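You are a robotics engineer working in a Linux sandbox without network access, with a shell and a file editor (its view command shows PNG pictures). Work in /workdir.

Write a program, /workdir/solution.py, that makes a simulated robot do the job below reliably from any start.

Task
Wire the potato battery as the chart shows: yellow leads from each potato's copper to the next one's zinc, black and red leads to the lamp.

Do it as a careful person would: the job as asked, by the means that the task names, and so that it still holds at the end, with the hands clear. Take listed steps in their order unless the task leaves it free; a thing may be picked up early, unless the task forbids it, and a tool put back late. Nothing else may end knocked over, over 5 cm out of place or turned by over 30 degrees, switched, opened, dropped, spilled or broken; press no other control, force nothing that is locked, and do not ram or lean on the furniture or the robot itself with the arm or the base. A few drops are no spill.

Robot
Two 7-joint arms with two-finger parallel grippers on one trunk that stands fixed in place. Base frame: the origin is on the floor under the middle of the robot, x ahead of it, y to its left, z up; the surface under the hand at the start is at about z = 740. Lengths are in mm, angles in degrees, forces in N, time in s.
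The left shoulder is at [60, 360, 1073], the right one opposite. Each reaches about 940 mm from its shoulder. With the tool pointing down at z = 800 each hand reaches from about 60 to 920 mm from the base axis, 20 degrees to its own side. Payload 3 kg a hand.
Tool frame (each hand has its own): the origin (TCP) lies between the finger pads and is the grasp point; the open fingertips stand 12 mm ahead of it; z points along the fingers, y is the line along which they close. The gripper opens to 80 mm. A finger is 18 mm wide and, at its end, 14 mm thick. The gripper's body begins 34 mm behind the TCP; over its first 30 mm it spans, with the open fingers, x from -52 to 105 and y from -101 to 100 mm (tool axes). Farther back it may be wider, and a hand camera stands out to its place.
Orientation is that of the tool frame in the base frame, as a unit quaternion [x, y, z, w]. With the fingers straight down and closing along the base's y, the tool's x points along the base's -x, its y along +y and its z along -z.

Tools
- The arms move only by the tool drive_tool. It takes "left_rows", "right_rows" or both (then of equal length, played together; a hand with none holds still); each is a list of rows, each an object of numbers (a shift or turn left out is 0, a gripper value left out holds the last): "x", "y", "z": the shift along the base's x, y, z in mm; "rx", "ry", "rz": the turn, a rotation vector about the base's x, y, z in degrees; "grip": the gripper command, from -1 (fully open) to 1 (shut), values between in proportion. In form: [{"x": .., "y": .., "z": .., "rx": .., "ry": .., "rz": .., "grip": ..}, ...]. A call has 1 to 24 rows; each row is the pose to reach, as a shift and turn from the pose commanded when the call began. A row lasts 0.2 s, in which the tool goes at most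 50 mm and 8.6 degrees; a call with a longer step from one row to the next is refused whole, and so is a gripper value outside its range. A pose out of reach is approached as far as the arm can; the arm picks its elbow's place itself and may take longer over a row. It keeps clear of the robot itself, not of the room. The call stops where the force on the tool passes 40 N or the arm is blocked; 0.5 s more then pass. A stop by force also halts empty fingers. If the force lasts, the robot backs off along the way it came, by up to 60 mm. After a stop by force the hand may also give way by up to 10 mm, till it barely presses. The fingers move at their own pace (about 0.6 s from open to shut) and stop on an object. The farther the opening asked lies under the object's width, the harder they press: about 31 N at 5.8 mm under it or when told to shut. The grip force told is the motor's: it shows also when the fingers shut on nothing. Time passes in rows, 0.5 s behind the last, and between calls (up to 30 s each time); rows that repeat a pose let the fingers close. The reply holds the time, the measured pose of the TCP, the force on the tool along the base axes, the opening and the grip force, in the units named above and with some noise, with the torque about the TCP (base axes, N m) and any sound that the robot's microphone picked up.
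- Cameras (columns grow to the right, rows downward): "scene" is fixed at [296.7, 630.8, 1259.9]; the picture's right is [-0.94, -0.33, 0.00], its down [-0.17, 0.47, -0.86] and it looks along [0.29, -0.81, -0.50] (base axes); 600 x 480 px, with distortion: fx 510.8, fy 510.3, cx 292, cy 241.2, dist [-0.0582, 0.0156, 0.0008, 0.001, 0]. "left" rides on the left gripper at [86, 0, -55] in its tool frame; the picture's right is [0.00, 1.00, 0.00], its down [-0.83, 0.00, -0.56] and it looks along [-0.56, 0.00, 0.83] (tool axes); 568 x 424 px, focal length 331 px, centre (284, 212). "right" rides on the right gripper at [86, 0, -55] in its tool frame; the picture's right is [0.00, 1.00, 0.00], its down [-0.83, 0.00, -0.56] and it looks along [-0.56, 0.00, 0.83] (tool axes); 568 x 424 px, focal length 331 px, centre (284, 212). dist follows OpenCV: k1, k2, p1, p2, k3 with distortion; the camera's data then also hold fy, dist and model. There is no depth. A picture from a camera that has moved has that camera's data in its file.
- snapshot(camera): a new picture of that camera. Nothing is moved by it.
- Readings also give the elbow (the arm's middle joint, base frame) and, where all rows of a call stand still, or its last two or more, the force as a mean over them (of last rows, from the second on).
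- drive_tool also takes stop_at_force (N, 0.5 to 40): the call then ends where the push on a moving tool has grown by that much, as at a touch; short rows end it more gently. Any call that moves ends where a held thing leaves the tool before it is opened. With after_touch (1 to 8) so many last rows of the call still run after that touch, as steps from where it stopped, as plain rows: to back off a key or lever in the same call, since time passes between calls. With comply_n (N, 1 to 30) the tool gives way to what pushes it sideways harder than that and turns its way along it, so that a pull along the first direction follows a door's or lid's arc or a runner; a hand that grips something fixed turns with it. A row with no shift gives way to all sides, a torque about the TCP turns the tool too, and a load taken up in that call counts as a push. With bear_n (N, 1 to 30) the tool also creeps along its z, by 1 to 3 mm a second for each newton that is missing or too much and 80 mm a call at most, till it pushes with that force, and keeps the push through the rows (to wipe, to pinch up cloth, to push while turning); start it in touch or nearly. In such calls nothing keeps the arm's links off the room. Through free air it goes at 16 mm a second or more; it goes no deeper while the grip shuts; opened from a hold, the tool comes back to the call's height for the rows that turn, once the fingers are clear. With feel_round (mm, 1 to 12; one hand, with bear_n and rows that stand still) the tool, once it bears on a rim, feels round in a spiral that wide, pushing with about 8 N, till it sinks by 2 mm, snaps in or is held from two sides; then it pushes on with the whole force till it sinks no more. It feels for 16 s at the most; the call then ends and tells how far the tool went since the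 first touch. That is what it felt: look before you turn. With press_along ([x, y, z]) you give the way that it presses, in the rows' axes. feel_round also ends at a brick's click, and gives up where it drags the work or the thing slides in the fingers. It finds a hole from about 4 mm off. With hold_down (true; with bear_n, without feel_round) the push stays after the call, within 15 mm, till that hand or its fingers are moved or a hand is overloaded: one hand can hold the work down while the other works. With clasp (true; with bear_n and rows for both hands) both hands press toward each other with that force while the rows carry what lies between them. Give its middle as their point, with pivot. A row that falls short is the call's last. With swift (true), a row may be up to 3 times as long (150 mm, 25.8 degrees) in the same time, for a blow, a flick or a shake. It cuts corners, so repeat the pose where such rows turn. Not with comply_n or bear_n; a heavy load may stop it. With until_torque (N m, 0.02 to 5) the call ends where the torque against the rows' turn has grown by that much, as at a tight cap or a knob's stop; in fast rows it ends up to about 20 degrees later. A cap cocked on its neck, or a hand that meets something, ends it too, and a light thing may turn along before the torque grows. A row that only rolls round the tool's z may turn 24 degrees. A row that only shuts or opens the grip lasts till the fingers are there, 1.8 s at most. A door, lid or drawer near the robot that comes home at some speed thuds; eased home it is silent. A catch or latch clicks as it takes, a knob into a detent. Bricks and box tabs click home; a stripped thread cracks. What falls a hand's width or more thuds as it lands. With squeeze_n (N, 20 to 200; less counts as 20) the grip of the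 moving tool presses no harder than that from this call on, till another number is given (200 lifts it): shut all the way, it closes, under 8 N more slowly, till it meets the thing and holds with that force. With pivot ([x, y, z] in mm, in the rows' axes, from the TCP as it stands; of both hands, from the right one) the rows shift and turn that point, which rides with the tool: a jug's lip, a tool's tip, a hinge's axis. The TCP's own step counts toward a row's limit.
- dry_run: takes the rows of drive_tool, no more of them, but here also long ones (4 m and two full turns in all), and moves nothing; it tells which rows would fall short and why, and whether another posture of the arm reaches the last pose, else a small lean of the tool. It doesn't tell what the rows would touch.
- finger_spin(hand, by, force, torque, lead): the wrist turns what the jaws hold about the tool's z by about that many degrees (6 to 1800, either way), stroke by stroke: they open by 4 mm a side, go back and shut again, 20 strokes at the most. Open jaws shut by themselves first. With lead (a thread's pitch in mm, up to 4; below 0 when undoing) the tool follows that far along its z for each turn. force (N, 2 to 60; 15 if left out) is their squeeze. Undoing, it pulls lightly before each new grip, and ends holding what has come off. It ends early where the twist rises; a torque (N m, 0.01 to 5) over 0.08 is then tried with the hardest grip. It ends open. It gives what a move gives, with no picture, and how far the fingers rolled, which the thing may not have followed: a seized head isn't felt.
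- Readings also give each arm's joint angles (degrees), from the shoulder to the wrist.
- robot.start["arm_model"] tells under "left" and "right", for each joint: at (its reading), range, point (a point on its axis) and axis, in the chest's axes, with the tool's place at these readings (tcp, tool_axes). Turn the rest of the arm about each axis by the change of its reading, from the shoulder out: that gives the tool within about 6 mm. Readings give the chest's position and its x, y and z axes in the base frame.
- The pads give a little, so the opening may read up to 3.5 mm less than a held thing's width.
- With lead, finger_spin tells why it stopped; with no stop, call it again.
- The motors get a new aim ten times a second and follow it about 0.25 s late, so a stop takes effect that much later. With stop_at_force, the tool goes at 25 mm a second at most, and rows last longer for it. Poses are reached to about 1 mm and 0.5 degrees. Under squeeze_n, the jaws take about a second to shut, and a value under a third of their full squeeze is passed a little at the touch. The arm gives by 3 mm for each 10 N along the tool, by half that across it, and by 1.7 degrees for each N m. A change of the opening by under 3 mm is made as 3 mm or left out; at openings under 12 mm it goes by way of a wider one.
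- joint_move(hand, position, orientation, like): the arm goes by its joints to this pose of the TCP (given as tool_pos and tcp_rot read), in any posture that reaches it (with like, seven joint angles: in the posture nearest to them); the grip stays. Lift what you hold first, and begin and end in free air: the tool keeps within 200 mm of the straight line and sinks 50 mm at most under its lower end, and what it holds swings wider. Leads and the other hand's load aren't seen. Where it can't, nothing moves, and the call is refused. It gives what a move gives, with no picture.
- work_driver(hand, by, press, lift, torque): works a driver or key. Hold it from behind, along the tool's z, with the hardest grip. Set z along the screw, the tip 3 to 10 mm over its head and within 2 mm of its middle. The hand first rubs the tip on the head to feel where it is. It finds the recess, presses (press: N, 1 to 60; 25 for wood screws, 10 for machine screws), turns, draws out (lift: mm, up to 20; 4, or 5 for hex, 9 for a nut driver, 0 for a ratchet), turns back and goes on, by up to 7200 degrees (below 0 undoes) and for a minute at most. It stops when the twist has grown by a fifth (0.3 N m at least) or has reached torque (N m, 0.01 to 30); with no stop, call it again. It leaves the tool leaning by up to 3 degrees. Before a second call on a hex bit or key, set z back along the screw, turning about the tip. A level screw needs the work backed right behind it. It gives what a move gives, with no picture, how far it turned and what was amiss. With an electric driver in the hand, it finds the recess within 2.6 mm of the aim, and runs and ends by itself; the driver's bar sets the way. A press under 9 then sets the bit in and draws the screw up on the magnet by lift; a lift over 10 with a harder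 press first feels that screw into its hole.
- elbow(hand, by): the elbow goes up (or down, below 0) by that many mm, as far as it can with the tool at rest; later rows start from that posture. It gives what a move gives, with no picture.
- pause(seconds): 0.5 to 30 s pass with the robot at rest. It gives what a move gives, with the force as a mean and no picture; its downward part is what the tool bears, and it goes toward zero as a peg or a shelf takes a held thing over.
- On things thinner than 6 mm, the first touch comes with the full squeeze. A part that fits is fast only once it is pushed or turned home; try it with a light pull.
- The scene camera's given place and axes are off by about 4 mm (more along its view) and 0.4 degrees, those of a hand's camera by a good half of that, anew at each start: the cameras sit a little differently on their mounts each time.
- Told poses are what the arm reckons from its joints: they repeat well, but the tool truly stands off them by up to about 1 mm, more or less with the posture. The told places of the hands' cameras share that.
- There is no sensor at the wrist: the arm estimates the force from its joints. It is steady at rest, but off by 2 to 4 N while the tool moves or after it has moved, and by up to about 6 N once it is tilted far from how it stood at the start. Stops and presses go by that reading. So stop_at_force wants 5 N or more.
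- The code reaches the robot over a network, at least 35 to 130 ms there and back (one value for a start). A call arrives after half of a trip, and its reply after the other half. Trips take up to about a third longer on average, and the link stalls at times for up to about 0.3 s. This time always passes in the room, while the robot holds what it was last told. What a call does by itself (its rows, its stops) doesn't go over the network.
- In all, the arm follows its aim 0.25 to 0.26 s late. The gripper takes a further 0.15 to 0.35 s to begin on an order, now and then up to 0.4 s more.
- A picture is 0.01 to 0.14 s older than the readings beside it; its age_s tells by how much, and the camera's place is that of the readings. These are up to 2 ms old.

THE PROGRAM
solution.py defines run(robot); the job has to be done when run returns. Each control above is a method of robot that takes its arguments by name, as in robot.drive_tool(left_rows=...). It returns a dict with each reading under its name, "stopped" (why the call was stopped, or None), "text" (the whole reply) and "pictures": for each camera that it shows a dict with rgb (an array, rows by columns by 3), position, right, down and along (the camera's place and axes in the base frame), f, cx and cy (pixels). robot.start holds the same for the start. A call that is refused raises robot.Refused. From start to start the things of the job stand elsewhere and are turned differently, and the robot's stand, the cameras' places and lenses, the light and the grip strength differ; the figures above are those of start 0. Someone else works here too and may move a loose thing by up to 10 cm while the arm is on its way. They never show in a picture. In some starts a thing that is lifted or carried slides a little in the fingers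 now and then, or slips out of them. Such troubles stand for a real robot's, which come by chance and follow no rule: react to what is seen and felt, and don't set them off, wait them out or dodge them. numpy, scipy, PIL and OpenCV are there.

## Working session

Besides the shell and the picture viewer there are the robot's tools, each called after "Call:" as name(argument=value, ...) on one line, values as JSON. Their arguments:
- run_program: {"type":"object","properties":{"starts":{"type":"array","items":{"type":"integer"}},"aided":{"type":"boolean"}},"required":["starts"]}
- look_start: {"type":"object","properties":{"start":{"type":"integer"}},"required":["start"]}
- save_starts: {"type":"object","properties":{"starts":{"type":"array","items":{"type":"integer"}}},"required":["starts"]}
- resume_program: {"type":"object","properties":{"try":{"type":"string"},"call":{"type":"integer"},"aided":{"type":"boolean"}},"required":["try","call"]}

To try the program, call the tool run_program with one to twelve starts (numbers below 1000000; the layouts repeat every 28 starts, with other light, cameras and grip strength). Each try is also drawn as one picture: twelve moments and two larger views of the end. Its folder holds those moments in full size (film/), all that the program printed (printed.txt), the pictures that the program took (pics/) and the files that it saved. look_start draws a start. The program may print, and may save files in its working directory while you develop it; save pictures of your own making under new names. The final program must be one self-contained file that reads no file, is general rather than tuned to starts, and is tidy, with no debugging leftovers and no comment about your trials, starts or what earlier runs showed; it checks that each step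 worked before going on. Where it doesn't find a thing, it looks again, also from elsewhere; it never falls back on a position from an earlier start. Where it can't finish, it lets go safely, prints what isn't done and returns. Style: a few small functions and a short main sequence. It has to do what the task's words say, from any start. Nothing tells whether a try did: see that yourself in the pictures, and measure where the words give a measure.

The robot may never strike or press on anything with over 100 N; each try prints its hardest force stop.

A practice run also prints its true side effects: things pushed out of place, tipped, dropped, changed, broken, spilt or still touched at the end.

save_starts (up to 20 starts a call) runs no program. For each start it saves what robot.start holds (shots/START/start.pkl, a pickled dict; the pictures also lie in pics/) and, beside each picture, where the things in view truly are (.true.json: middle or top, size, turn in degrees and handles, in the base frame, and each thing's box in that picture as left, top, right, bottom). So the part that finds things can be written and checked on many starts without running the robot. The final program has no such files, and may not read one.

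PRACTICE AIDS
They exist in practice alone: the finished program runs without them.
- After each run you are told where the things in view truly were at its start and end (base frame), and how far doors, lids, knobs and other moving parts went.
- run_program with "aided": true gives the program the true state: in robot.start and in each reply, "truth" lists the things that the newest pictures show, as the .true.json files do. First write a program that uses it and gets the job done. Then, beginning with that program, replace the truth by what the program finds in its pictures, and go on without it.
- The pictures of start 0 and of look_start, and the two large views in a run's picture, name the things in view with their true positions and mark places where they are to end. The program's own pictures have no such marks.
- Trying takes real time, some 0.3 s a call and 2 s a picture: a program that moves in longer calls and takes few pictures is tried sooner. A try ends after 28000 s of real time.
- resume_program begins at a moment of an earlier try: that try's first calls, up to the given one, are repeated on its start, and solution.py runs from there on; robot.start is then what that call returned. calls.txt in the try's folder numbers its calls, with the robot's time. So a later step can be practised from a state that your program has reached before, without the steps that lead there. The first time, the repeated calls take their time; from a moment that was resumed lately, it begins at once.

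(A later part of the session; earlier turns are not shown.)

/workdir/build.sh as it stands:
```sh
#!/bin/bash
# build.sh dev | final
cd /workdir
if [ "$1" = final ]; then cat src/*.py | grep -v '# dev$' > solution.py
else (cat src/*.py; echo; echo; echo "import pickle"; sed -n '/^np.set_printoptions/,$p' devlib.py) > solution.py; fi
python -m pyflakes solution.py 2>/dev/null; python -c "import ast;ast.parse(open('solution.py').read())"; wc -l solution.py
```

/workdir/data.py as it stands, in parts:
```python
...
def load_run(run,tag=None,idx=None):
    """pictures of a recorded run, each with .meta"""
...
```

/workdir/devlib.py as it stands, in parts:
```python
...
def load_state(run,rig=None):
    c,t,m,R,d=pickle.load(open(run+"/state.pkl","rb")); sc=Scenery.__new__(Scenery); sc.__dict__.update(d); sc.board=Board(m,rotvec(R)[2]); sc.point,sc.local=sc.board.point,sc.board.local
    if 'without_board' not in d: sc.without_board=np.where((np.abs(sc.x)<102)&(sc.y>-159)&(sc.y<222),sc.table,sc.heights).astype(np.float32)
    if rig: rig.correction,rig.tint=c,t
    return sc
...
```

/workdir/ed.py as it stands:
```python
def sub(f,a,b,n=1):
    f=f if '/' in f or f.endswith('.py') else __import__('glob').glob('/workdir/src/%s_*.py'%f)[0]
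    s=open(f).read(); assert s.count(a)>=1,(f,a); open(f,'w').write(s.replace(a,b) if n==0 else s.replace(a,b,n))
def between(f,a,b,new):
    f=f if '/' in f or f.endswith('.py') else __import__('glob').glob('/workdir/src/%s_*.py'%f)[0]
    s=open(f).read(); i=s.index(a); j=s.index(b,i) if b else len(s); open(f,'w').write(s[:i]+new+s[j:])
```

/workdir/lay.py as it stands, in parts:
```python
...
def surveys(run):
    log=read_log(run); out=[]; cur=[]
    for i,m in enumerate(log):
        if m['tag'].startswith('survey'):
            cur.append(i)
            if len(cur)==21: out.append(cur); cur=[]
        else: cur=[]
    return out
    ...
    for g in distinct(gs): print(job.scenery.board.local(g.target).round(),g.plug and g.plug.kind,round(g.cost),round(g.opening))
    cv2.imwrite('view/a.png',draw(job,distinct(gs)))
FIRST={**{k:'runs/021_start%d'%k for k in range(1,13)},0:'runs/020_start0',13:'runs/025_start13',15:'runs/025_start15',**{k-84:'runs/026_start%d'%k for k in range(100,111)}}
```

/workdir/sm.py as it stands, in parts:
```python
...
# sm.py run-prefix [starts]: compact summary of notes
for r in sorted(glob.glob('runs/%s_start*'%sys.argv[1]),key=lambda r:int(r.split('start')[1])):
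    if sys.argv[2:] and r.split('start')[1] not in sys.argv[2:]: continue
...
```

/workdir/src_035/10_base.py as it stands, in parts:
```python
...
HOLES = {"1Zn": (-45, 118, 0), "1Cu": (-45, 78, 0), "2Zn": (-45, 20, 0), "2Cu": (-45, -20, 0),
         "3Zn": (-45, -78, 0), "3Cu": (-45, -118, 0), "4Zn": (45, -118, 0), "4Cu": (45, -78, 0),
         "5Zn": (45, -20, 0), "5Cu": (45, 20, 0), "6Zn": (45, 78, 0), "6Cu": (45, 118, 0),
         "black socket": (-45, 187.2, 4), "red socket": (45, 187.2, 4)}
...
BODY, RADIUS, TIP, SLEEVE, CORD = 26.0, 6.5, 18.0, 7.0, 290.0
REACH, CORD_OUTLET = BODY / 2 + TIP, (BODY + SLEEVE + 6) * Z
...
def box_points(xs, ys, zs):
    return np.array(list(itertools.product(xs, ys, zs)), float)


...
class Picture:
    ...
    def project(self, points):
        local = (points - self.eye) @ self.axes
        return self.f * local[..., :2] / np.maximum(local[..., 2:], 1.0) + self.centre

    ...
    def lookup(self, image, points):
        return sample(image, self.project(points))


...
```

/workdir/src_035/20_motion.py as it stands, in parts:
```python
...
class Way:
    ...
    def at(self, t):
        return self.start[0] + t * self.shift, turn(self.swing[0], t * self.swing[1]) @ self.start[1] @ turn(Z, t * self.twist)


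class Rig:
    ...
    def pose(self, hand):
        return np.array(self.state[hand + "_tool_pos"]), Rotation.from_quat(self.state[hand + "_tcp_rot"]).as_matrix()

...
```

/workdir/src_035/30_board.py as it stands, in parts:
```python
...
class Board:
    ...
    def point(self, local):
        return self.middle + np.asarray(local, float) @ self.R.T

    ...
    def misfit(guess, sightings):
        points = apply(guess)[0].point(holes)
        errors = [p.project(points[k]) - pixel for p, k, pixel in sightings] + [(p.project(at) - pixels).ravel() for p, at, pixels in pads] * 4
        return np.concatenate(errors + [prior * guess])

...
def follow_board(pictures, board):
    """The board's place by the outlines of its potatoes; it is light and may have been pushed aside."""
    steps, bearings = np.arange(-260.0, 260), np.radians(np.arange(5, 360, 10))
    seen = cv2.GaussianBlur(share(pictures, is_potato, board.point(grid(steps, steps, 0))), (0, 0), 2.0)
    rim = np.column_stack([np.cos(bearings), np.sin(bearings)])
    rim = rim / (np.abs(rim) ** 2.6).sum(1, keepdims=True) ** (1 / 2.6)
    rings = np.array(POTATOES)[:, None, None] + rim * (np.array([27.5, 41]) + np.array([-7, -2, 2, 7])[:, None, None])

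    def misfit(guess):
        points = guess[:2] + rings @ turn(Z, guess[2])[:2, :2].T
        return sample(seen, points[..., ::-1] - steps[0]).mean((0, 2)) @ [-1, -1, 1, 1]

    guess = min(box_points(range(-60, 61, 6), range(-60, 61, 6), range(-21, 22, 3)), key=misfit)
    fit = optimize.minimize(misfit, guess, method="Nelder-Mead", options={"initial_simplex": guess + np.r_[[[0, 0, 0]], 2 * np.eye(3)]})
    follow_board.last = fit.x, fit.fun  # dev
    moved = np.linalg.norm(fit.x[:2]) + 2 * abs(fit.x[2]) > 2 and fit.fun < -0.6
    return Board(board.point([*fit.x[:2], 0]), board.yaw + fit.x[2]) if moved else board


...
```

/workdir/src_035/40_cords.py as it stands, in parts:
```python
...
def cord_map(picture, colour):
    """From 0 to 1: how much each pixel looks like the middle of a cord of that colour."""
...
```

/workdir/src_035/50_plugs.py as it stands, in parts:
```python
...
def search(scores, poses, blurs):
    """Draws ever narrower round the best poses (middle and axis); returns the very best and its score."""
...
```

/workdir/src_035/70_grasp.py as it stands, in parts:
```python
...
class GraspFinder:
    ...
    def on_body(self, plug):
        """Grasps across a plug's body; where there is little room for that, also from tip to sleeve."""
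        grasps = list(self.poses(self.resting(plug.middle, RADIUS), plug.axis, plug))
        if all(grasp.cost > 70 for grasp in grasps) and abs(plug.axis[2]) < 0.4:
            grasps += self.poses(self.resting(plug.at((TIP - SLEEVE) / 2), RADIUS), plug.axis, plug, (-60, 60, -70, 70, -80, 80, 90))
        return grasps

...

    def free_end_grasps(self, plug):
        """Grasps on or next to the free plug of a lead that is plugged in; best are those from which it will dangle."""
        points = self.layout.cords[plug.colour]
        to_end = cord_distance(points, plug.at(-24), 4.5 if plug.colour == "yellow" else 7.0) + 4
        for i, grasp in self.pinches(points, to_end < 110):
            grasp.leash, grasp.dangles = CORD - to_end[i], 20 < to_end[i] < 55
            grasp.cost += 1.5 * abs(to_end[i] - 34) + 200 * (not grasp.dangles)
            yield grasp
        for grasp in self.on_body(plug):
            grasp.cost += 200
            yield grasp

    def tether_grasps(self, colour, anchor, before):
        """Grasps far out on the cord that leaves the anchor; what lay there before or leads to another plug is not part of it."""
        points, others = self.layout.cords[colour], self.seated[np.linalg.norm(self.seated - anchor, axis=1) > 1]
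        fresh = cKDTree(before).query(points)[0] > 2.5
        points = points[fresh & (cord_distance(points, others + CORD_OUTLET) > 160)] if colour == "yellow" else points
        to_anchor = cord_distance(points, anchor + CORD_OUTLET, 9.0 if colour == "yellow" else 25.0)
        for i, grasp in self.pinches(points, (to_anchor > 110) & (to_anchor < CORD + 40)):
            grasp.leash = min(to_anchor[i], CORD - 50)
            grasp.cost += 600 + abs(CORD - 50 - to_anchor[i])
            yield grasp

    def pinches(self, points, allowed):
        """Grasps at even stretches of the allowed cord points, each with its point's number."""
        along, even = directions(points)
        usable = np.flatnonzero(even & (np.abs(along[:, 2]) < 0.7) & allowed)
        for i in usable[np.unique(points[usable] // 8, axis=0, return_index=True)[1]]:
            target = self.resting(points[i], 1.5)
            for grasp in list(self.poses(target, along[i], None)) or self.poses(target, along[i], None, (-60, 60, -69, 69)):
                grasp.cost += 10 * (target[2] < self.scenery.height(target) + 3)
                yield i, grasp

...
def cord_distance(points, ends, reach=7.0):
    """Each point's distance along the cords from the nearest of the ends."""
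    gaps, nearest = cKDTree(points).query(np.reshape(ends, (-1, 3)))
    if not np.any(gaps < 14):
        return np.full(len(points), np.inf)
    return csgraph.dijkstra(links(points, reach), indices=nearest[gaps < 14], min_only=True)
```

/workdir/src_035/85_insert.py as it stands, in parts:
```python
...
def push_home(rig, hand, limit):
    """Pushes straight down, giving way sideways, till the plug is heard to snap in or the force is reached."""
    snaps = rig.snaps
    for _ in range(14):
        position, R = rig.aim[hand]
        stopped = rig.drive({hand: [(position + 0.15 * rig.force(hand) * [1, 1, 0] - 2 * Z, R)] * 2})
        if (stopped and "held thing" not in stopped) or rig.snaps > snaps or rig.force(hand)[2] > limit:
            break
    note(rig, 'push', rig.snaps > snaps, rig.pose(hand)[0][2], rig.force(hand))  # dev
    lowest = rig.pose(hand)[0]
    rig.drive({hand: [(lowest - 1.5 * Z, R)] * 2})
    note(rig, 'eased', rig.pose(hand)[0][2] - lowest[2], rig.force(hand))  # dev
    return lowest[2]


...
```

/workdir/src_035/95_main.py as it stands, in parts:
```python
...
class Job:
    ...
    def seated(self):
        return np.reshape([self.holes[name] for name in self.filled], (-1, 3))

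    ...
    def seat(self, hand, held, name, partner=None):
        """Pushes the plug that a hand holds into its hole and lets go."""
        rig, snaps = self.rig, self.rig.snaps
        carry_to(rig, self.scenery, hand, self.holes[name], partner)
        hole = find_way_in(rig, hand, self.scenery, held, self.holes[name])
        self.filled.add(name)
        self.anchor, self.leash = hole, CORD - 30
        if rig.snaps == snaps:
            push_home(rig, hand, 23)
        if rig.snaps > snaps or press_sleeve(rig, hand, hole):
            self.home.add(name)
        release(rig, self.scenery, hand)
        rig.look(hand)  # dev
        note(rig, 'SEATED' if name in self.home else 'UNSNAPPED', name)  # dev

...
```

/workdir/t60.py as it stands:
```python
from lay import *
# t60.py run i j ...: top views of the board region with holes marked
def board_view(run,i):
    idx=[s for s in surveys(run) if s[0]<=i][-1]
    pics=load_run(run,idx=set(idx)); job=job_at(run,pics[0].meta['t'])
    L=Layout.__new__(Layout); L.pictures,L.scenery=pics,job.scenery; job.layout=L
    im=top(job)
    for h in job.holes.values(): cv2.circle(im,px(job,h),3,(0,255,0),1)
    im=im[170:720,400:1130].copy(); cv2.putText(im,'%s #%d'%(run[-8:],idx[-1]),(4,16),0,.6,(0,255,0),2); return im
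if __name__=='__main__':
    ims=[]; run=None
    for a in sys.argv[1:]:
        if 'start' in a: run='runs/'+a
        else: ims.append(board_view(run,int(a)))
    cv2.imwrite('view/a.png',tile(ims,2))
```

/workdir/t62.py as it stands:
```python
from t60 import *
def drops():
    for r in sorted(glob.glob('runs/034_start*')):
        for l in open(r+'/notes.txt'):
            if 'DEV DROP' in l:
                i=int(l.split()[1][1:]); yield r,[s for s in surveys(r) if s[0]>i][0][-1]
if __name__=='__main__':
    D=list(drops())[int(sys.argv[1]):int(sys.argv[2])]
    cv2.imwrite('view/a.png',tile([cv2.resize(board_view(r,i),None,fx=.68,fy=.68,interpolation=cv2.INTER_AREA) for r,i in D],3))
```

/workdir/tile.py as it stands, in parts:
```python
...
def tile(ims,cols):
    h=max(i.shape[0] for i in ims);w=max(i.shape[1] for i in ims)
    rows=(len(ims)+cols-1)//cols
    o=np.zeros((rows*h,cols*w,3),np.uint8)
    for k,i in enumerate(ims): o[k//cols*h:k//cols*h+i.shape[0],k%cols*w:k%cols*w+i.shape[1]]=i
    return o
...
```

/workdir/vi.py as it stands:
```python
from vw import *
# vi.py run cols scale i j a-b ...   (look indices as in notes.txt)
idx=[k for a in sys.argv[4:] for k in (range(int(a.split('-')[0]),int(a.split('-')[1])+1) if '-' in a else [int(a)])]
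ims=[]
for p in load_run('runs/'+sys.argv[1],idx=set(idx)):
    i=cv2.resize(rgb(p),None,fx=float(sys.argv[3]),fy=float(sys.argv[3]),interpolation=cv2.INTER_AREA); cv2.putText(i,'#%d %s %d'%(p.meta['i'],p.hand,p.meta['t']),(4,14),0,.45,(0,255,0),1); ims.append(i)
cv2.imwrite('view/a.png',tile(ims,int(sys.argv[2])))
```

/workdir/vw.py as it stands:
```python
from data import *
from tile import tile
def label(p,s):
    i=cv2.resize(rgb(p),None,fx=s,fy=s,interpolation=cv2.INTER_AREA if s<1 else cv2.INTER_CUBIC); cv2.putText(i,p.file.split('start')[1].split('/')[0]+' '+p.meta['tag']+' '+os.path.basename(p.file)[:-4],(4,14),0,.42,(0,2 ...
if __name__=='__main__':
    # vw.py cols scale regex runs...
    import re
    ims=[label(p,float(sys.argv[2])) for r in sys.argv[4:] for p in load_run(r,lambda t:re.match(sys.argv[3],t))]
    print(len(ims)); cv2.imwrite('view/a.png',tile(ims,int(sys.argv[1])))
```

```bash
cd /workdir && cat > t65.py <<'E'
from lay import *
# last survey's best view of the lamp, per run
ims=[]
for r in sorted(glob.glob('runs/%s_start*'%sys.argv[1])):
    idx=surveys(r)[-1]; pics=load_run(r,idx=set(idx)); sc=load_state(r); t=sc.board.point([0,140,10])
    p=min((p for p in pics if p.lookup(p.clear,sc.board.point(box_points((-60,60),(70,215),[10]))).min()>.9),key=lambda p:np.linalg.norm(p.eye-t))
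    u,v=p.project(t).astype(int); im=cv2.copyMakeBorder(rgb(p),150,150,150,150,0)[v+50:v+250,u+30:u+270]
    im=cv2.resize(im,None,fx=1.6,fy=1.6); cv2.putText(im,r[14:],(4,16),0,.6,(0,255,0),2); ims.append(im)
cv2.imwrite('view/a.png',tile(ims,4))
E
python t65.py 035
```

```text
(no output)
```

View /workdir/view/a.png

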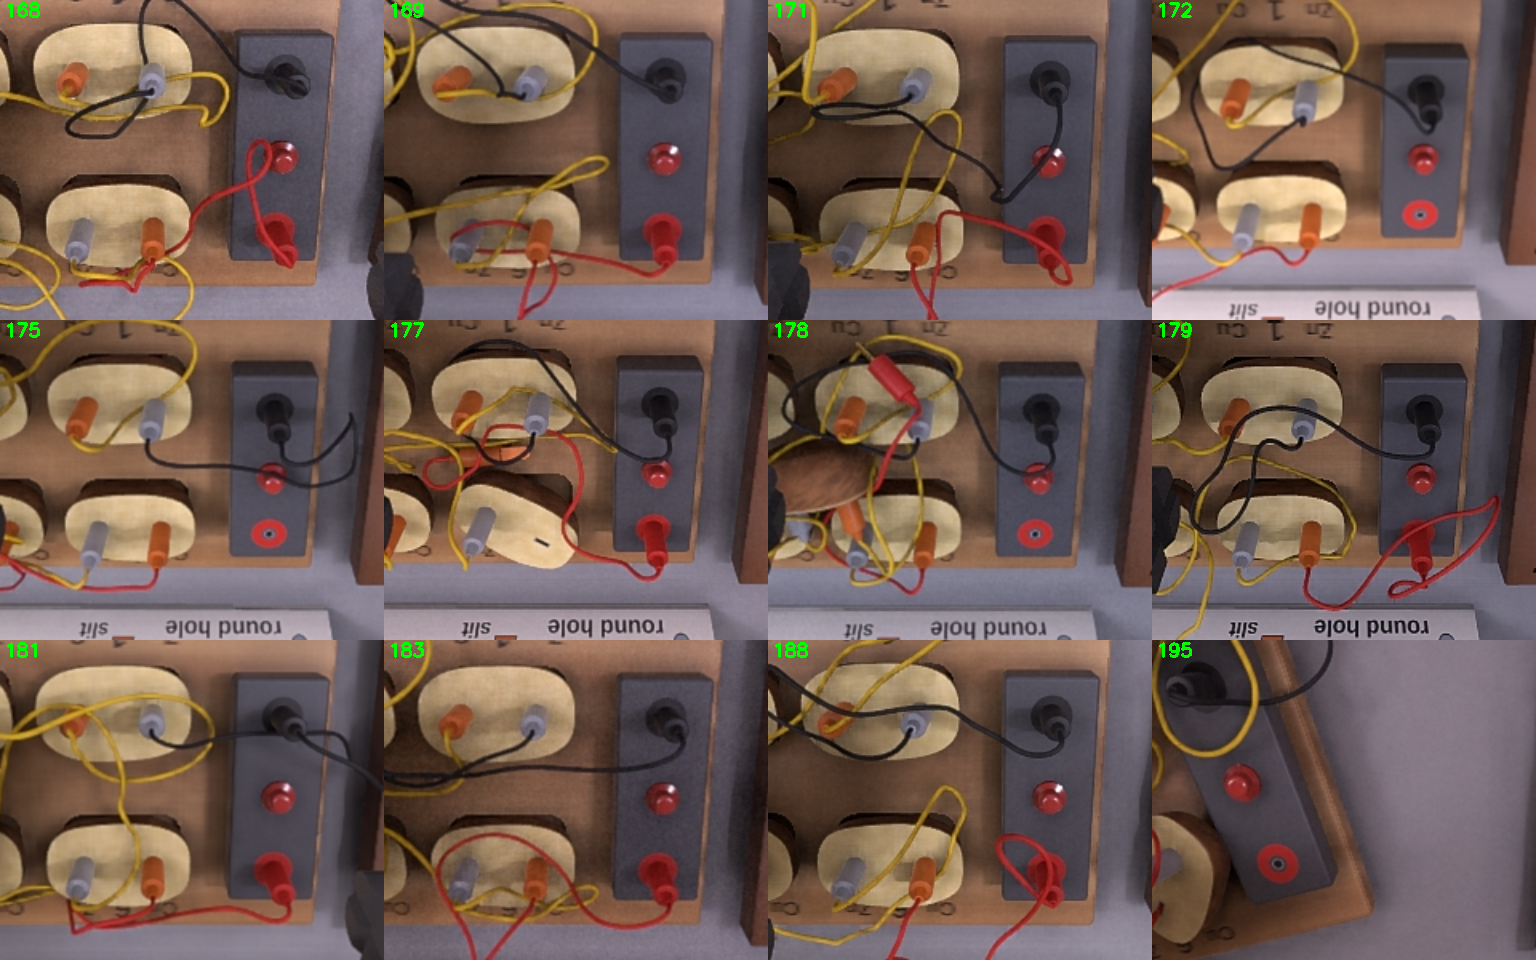

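```bash
cd /workdir && sed -i "s/runs\/034_start\*/runs\/%s_start*'%os.environ.get('RUN','034')+'/" t62.py && RUN=035 python t64.py 0 12; rm -f notes.txt
```

```text
start168 505 red copper (array([117.,  65., -31.]), np.float32(0.86)) [(29, False, 290, True)] 1
start169 455 red copper (array([58., 44.,  5.]), np.float32(0.98)) [(-217, np.True_, 256, False)] 88
start171 451 red copper (array([ 28., 348., -41.]), np.float32(1.08)) [(21, np.True_, 242, False)] 347
start172 486 red red (array([ 21., -60.,  -7.]), np.float32(0.9)) [] 0
start175 455 red red None [] 0
start177 446 red copper (array([58., 52.,  2.]), np.float32(0.83)) [(158, np.False_, 281, False)] 6
start178 464 red red (array([ 23., -73.,   8.]), np.float32(0.93)) [(167, False, 290, True)] 2
start179 508 red copper (array([44., 37., 23.]), np.float32(0.99)) [(-215, np.True_, 262, False)] 119
start181 509 red copper (array([31., 56., 21.]), np.float32(0.99)) [(193, False, 290, True)] 8
start183 448 red copper (array([33., 37., 13.]), np.float32(0.9)) [(265, False, 290, True)] 11
start188 474 red copper (array([37., 45.,  6.]), np.float32(1.05)) [(242, False, 290, True)] 9
start195 524 red copper (array([ 54., 371., -42.]), np.float32(1.06)) [(357, False, 290, True)] 248
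```

View /workdir/view/a.png

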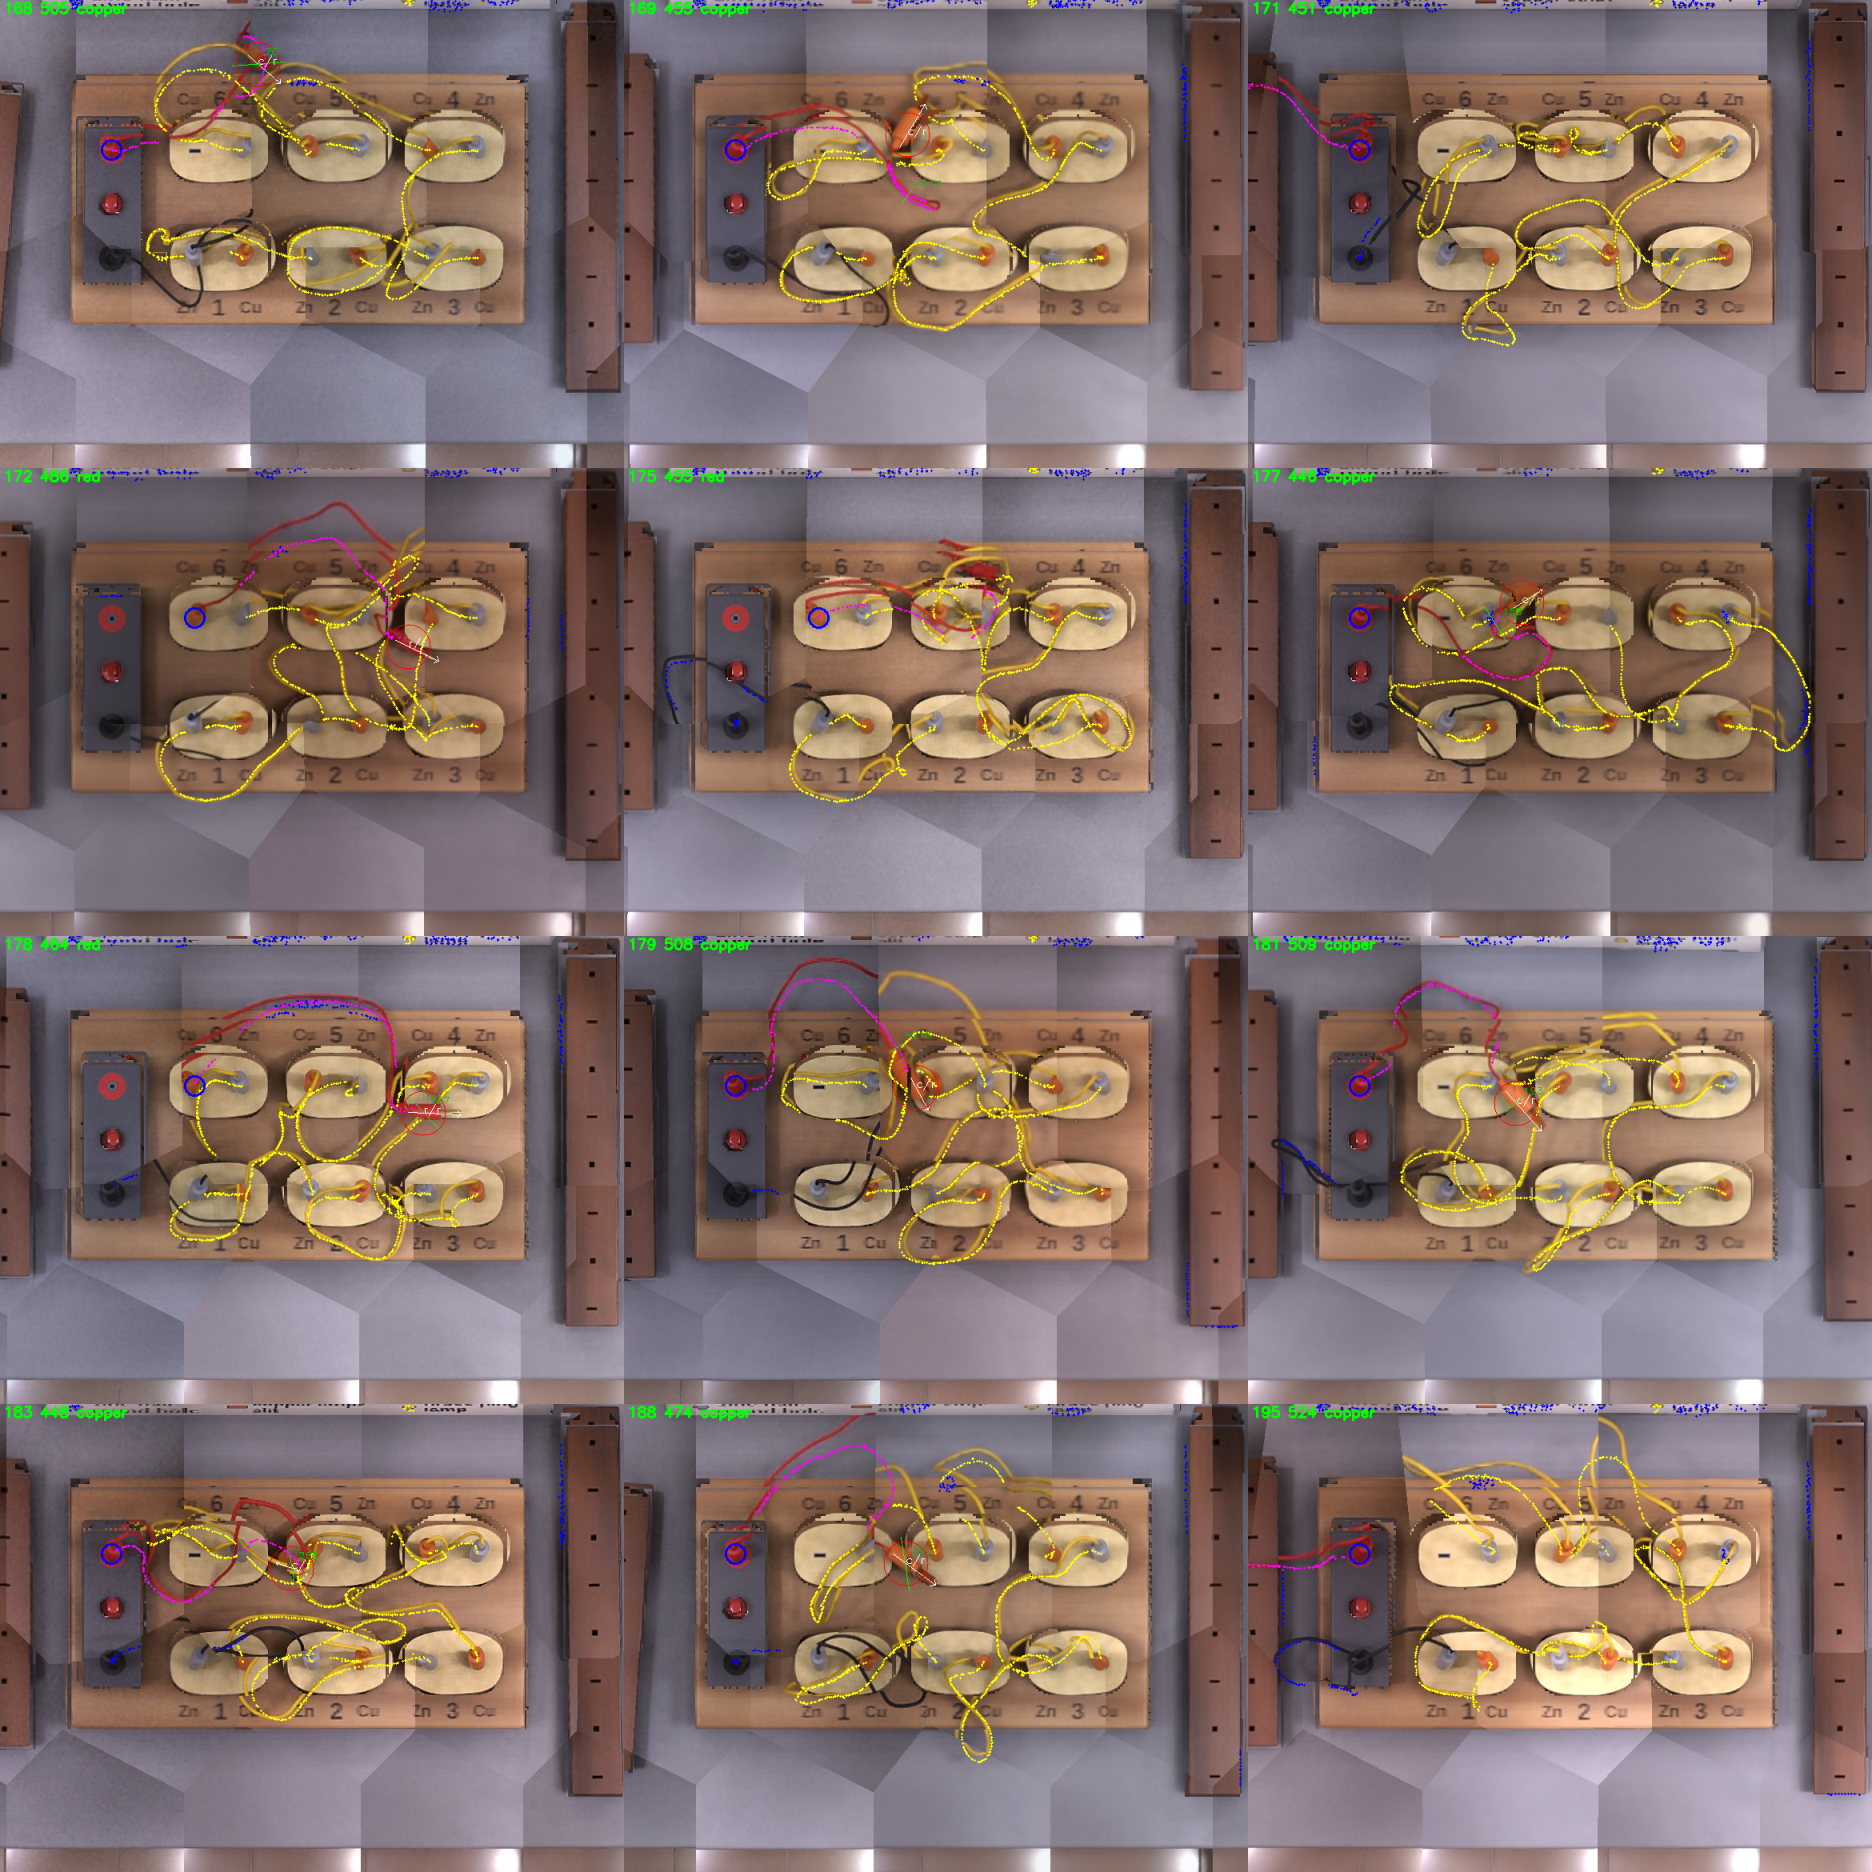

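```bash
cd /workdir && python - <<'E'
import glob,re,numpy as np
for f in sorted(glob.glob('runs/03[245]*/notes.txt')):
    out=[];k=0
    for l in open(f):
        if 'DEV DROP' in l and '034' in f: break
        w=l.split()
        if len(w)<3: continue
        if w[2]=='GRASP': k=0
        if w[2]=='behind':
            k+=1; m=np.array(re.search(r'\[(.*?)\]',l).group(1).split(),float); a=float(l.split(']')[1].split()[0])
            if abs(m[0]+13.3)>2.5 or abs(m[2])>3 or abs(a)>.2: out.append('%s/%d:%s %.2f'%(w[1],k,m[[0,2]],a))
        if w[2]=='hold':
            m=np.array(re.search(r'\[(.*?)\]',l).group(1).split(),float); a=float(l.split(']')[1].split()[0])
            if abs(m[0])>4 or abs(m[2]-9)>4 or abs(a)>.15: out.append('H%s/%d:%s %.2f'%(w[1],k,m[[0,2]],a))
    if out: print(f[5:17],'; '.join(out)[:260])
E
```

```text
032_start117 #258/1:[-10.4   7.5] -0.69; #421/1:[-12.    5.3] -0.67
032_start120 #182/1:[-16.2    0.21] -0.02; #275/1:[-13.6   4.9] -0.48; H#283/1:[-1.13 14.5 ] -0.05
032_start124 #82/2:[-16.4   -0.11] 0.01; #127/1:[-10.5   6.7] -0.68
032_start128 #69/1:[-12.1   9. ] -0.21; #108/1:[-16.5   -0.22] -0.06; #471/2:[-16.2   -0.83] -0.02
032_start130 #184/1:[-12.7   3.3] -0.02
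032_start132 H#452/2:[0.85 8.7 ] 0.29; H#453/2:[0.56 9.1 ] 0.30
034_start140 #67/1:[-9.2  6.8] -0.61; H#78/1:[-0.58 17.5 ] -0.00
034_start141 #69/1:[-12.4   3.8] -0.79; H#82/1:[-1.7 18.3] -0.15; H#83/1:[-1.7 18.2] -0.15
034_start153 #79/2:[-16.2   -0.28] -0.02
034_start167 #82/2:[-12.9  -3.5] 0.00
035_start169 #66/1:[-12.5   3.8] -0.47; H#79/1:[-0.88 14.6 ] 0.01; #84/2:[-15.9    0.14] -0.00; #419/1:[-12.1   6.4] -0.77; H#430/1:[ 0.39 16.2 ] -0.03
035_start172 #121/1:[-16.7  -0.1] -0.03
035_start175 #70/1:[-10.7   7. ] -0.73; H#83/1:[ 0.04 16.1 ] -0.04; #243/1:[-11.7   7.6] -0.63; H#256/1:[ 0.46 14.5 ] -0.01
035_start177 #299/1:[-16.1   -0.12] -0.01
035_start178 #385/2:[-10.6   -0.46] -0.02
035_start181 #69/1:[-11.3   8.9] -0.90
035_start188 #154/1:[-12.7   2.6] -0.28; H#660/1:[-3.5 11.1] 0.22
```

```bash
cd /workdir && python - <<'E'
from ed import *
between('70','    def free_end_grasps','    def pinches','''    def free_end_grasps(self, plug):
        """Grasps on or next to the free plug of a lead that is plugged in; best are those from which it will dangle."""
        points = self.layout.cords[plug.colour]
        to_end = cord_distance(points, plug.at(-24), 4.5 if plug.colour == "yellow" else 7.0) + 4
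        for i, grasp in self.pinches(points, to_end < 110):
            grasp.leash, grasp.dangles = CORD - to_end[i], 20 < to_end[i] < 55
            grasp.cost += 1.5 * abs(to_end[i] - 34) + 200 * (not grasp.dangles)
            yield grasp
        among_plugs = np.linalg.norm((self.seated - plug.middle)[:, :2], axis=1).min() < 42
        for grasp in self.on_body(plug):
            grasp.cost += 1200 if among_plugs else 200
            yield grasp

    def tether_grasps(self, colour, anchor, before):
        """Grasps far out on the cord that leaves the anchor; what lay there before or leads to another plug is not part of it."""
        points, others = self.layout.cords[colour], self.seated[np.linalg.norm(self.seated - anchor, axis=1) > 1]
        if colour == "yellow":
            points = points[(cKDTree(before).query(points)[0] > 2.5) & (cord_distance(points, others + CORD_OUTLET) > 160)]
        to_anchor = cord_distance(points, anchor + CORD_OUTLET, 9.0 if colour == "yellow" else 25.0)
        if colour == "red":
            to_anchor = np.where(np.isinf(to_anchor), np.linalg.norm(points - anchor - CORD_OUTLET, axis=1) + 30, to_anchor)
        for i, grasp in self.pinches(points, (to_anchor > 110) & (to_anchor < CORD + 40)):
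            grasp.leash = min(to_anchor[i], CORD - 50)
            grasp.cost += 600 + abs(CORD - 50 - to_anchor[i])
            yield grasp

''')
sub('85','for _ in range(14):','for _ in range(17):')
sub('30','''    guess = min(box_points(range(-60, 61, 6), range(-60, 61, 6), range(-21, 22, 3)), key=misfit)
''','''    guess = np.zeros(3)
    if misfit(guess) > -1:
        guess = min(box_points(range(-108, 109, 6), range(-108, 109, 6), range(-21, 22, 3)), key=misfit)
''')
sub('30','np.arange(-260.0, 260)','np.arange(-300.0, 300)')
E
./build.sh dev; grep -h " board " runs/035*/notes.txt | awk '{print $NF}' | sort -n | awk '{a[NR]=$1} END{print a[1],a[int(NR*.5)],a[int(NR*.9)],a[int(NR*.95)],a[NR]}'; for r in runs/035*; do awk '/DEV DROP/{exit} / board /{x=$0} END{print x}' $r/notes.txt; done;  RUN=035 python t64.py 0 12; rm -f notes.txt
```

```text
2085 solution.py
-1.6 -1.31 -0.96 -0.38 -0.23
2013 #454 board [-0.25 -0.16 0.04] -1.34
1806 #406 board [-0.61 -0.53 0.07] -1.35
1795 #395 board [0.05 -0.08 0.06] -1.32
1978 #431 board [-0.17 -0.11 0] -1.36
1754 #401 board [-0.42 -0.02 0] -1.3
1806 #397 board [-0.2 -0.45 -0] -1.37
1894 #409 board [-0.19 0.06 0.02] -1.31
2140 #456 board [-0.43 -0.3 0.04] -1.32
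2016 #459 board [-0.4 -0.38 0.09] -1.35
1766 #399 board [-0.41 -0.09 0.04] -1.3
1907 #424 board [-0.26 -0.27 0.06] -1.33
2169 #478 board [-0.19 -0.12 0.02] -1.22
start168 505 red copper (array([117.,  65., -31.]), np.float32(0.86)) [(29, False, 290, True)] 101
start169 455 red copper (array([58., 44.,  5.]), np.float32(0.98)) [(-217, np.True_, 256, False)] 174
start171 451 red copper (array([ 28., 348., -41.]), np.float32(1.08)) [(21, np.True_, 242, False)] 347
start172 486 red red (array([ 21., -60.,  -7.]), np.float32(0.9)) [(422, False, 178, False)] 151
start175 455 red red None [(646, False, 177, False)] 76
start177 446 red copper (array([58., 52.,  2.]), np.float32(0.83)) [(158, np.False_, 281, False)] 41
start178 464 red red (array([ 23., -73.,   8.]), np.float32(0.93)) [(411, False, 206, False)] 36
start179 508 red copper (array([44., 37., 23.]), np.float32(0.99)) [(-215, np.True_, 262, False)] 281
start181 509 red copper (array([31., 56., 21.]), np.float32(0.99)) [(484, False, 144, False)] 44
start183 448 red copper (array([33., 37., 13.]), np.float32(0.9)) [(610, False, 182, False)] 121
start188 474 red copper (array([37., 45.,  6.]), np.float32(1.05)) [(425, False, 175, False)] 177
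start195 524 red copper (array([ 54., 371., -42.]), np.float32(1.06)) [(357, False, 290, True)] 248
```

```bash
cd /workdir && awk '$2>="#548" && $2<="#641" && length($2)==4' runs/035_start195/notes.txt | cut -c1-130 | grep -v "stands\|drift\|plain" | head -75; python vi.py 035_start195 4 0.7 568 569 570 571 572 578 600 638
```

```text
2499 #548 board [-0.31 -0.08 0.06] -1.21
2499 #548 free [-128 88 -39] 0.89 red -177.2
2499 #548 GRASP red right ['right'] None [-136 98 -37] 23.4 o21
2530 #549 closed 1.1 [0.3 0.1 5.9]
2553 #552 dangle 0.98 [-2 11 -60] 19 0.98 [-2 11 -60] 20 0.98 [-2 11 -60] 18 0.98 [-2 11 -60] 19
2557 #555 near copper 0.93 0.66 [-0.21 -0.18 -0.96] [-0.92 -0.3 0.26] 
2557 #555 spin 70
2569 #558 near copper 0.91 0.62 [0.08 -0.27 -0.96] [-0.07 -0.96 0.26] 
2590 #562 behind 0.93 0.7 [-13.9 -1.27 -2.8] 0 
2604 #567 taken 11.8 [0.12 -0 8.5] 0 [-1 -0.04 -0.01]
2613 #568 hold right 11.8 0.71 [0.2 0.16 8.7] 0.02 
2613 #569 sight None
2614 #570 sight [-1.8 0.24 0]
2614 #571 sight None
2615 #572 sight [-2 0.22 0]
2619 #572 probe 6 1.12 0 [-2.6 1.5 9]
2621 #572 probe 6 1.02 5 [-2.6 0 8.9]
2622 #572 probe 6 1.22 -5 [-1.8 0.5 7.4]
2623 #572 probe 8 1.5 -5 [-2.8 -0.1 10.9]
2625 #572 probe 8 1.22 10 [-5.2 -0.7 12.4]
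2626 #572 probe 8 1.9 -10 [-4.8 -0.8 12.3]
2628 #572 probe 8 1.8 15 [-3.9 0.3 10.2]
2630 #572 probe 8 2.8 -15 [-4.4 -0.5 7.5]
2630 #572 probe 10 2.8 -15 [-6.3 -1.3 12.6]
2631 #572 probe 12 2.8 -15 [-7.7 -1.9 16.5]
2632 #572 probe 14 2.8 -15 [-9.3 -2.4 20.4]
2632 #572 miss
2635 #574 hold right 12.2 0.72 [-0.64 0.19 7.3] 0.02 
2635 #575 sight None
2636 #576 sight None
2637 #577 sight None
2638 #578 sight None
2645 #578 probe 6 0.4 0 [-4.7 -0.1 12.2]
2647 #578 probe 6 0.8 5 [-5.6 0.1 12.3]
2648 #578 probe 6 0.8 -5 [-4.9 1.5 13.5]
2650 #578 probe 6 0.7 10 [-4.1 1.3 10.3]
2652 #578 probe 6 0.5 -10 [-5 0.9 14.4]
2653 #578 probe 6 0.8 15 [-5.2 1.1 13.6]
2655 #578 probe 6 0.6 -15 [-5.4 1.3 13.2]
2655 #578 miss
2657 #580 hold right 12.2 0.77 [-0.55 0.03 7.3] 0.01 
2657 #581 sight None
2658 #582 sight None
2659 #583 sight None
2660 #584 sight None
2669 #584 probe 6 0.34 0 [-5.6 -0.7 11.8]
2671 #584 probe 6 0.44 5 [-7.8 -1.2 12.6]
2672 #584 probe 6 0.74 -5 [-6.3 -0.2 12.5]
2674 #584 probe 6 0.54 10 [-4.4 1.1 11.8]
2676 #584 probe 6 0.74 -10 [-4.6 0.8 10.4]
2677 #584 probe 6 0.44 15 [-6.2 0.3 11.7]
2679 #584 probe 6 0.74 -15 [-4.6 0.2 11.7]
2679 #584 miss
2681 #586 hold right 12.2 0.78 [-0.37 -0.07 7.2] 0.01 
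2681 #587 sight None
2682 #588 sight None
2683 #589 sight None
2684 #590 sight None
2692 #590 probe 6 0.82 0 [-3.6 0.3 10.1]
2694 #590 probe 6 1.02 5 [-4.5 -3.2 10]
2695 #590 probe 6 0.72 -5 [-3.4 -1.7 10.4]
2697 #590 probe 6 1.42 10 [-3.6 -2.1 8.3]
2699 #590 probe 6 0.72 -10 [-6 -2.3 10.2]
2700 #590 probe 6 1.5 15 [-3.6 -3.2 6]
2701 #590 probe 8 2 15 [-6.2 -3.7 10.4]
2703 #590 probe 8 1.12 -15 [-4.1 -1.2 10.7]
2703 #590 miss
2706 #592 hold right 12.2 0.76 [-0.59 0.2 6.9] 0.02 
2706 #593 sight None
2707 #594 sight None
2708 #595 sight None
2708 #596 sight None
2716 #596 probe 6 0.2 0 [-2.3 1 9.9]
2717 #596 probe 6 0.3 5 [-0.4 2.1 10.5]
2719 #596 probe 6 0.5 -5 [0.6 2.9 10]
```

View /workdir/view/a.png

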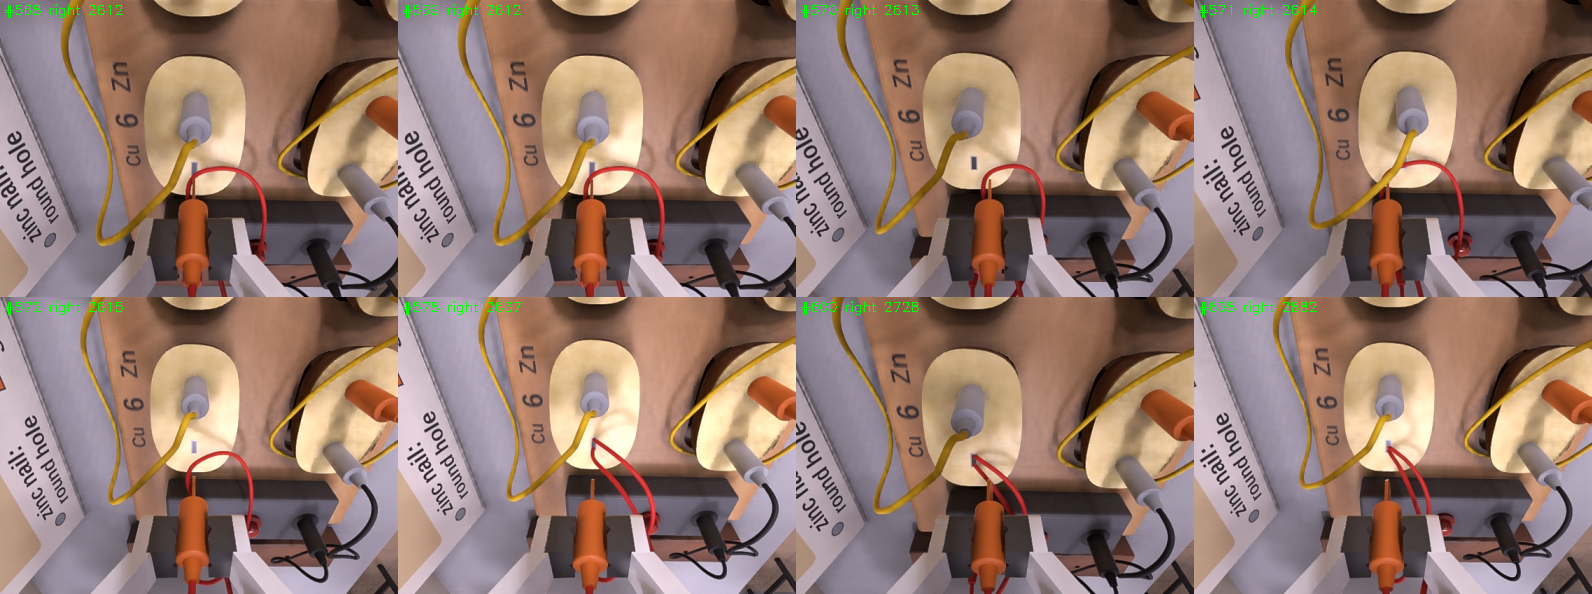

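```bash
cd /workdir && cat > t66.py <<'E'
from lay import *
import re
def near_tip(picture, hole, R):
    """per lateral offset: most cord-like value on the tip's way"""
    cords = np.maximum(cord_map(picture, "yellow"), cord_map(picture, "red"))
    pts = hole + np.arange(-16., 17)[:, None, None, None] * R[:, 1] + box_points([0],[0],np.arange(1., 12, 1))[None,:,None] + np.array([-3.,0,3])[:,None]*R[:,0]
    return picture.lookup(cords, pts).max((1, 2))
out=[]
for r in sorted(glob.glob('runs/03[45]_start*')):
    L=open(r+'/notes.txt').read().split('\n'); ev=[]; cur=None
    for l in L:
        w=l.split()
        if len(w)<3: continue
        if 'DEV DROP' in l and '034' in r: break
        if w[2]=='taken': cur=dict(copper='[0 0 0]' not in l,idx=[],miss=0,done=False,probes=[])
        elif cur and w[2]=='sight' and not cur['miss']: cur['idx'].append(int(w[1][1:]))
        elif cur and w[2]=='probe' and not cur['miss']: cur['probes'].append(w[4])
        elif cur and w[2]=='miss': cur['miss']+=1
        elif cur and w[2] in('SEATED','UNSNAPPED','SETBACK'):
            if cur['copper'] and cur['idx']: cur['name']=w[3] if w[2]!='SETBACK' else '6Cu'; ev.append(cur)
            cur=None
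    sc=load_state(r); pics={p.meta['i']:p for p in load_run(r,idx={i for e in ev for i in e['idx']})}
    for e in ev:
        hole=sc.board.point(HOLES[e['name']]); ps=[pics[i] for i in e['idx']]
        prof=[near_tip(p,hole,p.pose[1]) for p in ps]; c=[q[13:20].max() for q in prof]
        p=ps[0]; u,v=p.project(hole).astype(int); im=cv2.resize(rgb(p)[v-45:v+75,u-60:u+60],None,fx=1.5,fy=1.5)
        cv2.putText(im,'%s#%d m%d'%(r[14:],e['idx'][0],e['miss']),(2,12),0,.42,(0,160,0),1); cv2.putText(im,' '.join('%.1f'%x for x in c),(2,174),0,.42,(255,0,0),1)
        out.append((c[0],min(c),e['miss'],im))
out.sort(key=lambda o:-o[0]); print(len(out),[round(float(o[0]),2) for o in out[:50]]); print('misses',[(round(float(o[0]),2),o[2]) for o in out if o[2]])
cv2.imwrite('view/a.png',tile([o[3] for o in out[:32]],8))
E
python t66.py
```

```text
100 [1.0, 0.99, 0.99, 0.99, 0.99, 0.99, 0.99, 0.98, 0.98, 0.98, 0.98, 0.98, 0.98, 0.98, 0.98, 0.98, 0.97, 0.97, 0.96, 0.96, 0.96, 0.93, 0.93, 0.93, 0.89, 0.63, 0.56, 0.56, 0.45, 0.38, 0.38, 0.38, 0.36, 0.35, 0.33, 0.33, 0.32, 0.3, 0.3, 0.3, 0.29, 0.29, 0.29, 0.27, 0.27, 0.25, 0.25, 0.25, 0.24, 0.24]
misses [(0.99, 12)]
```

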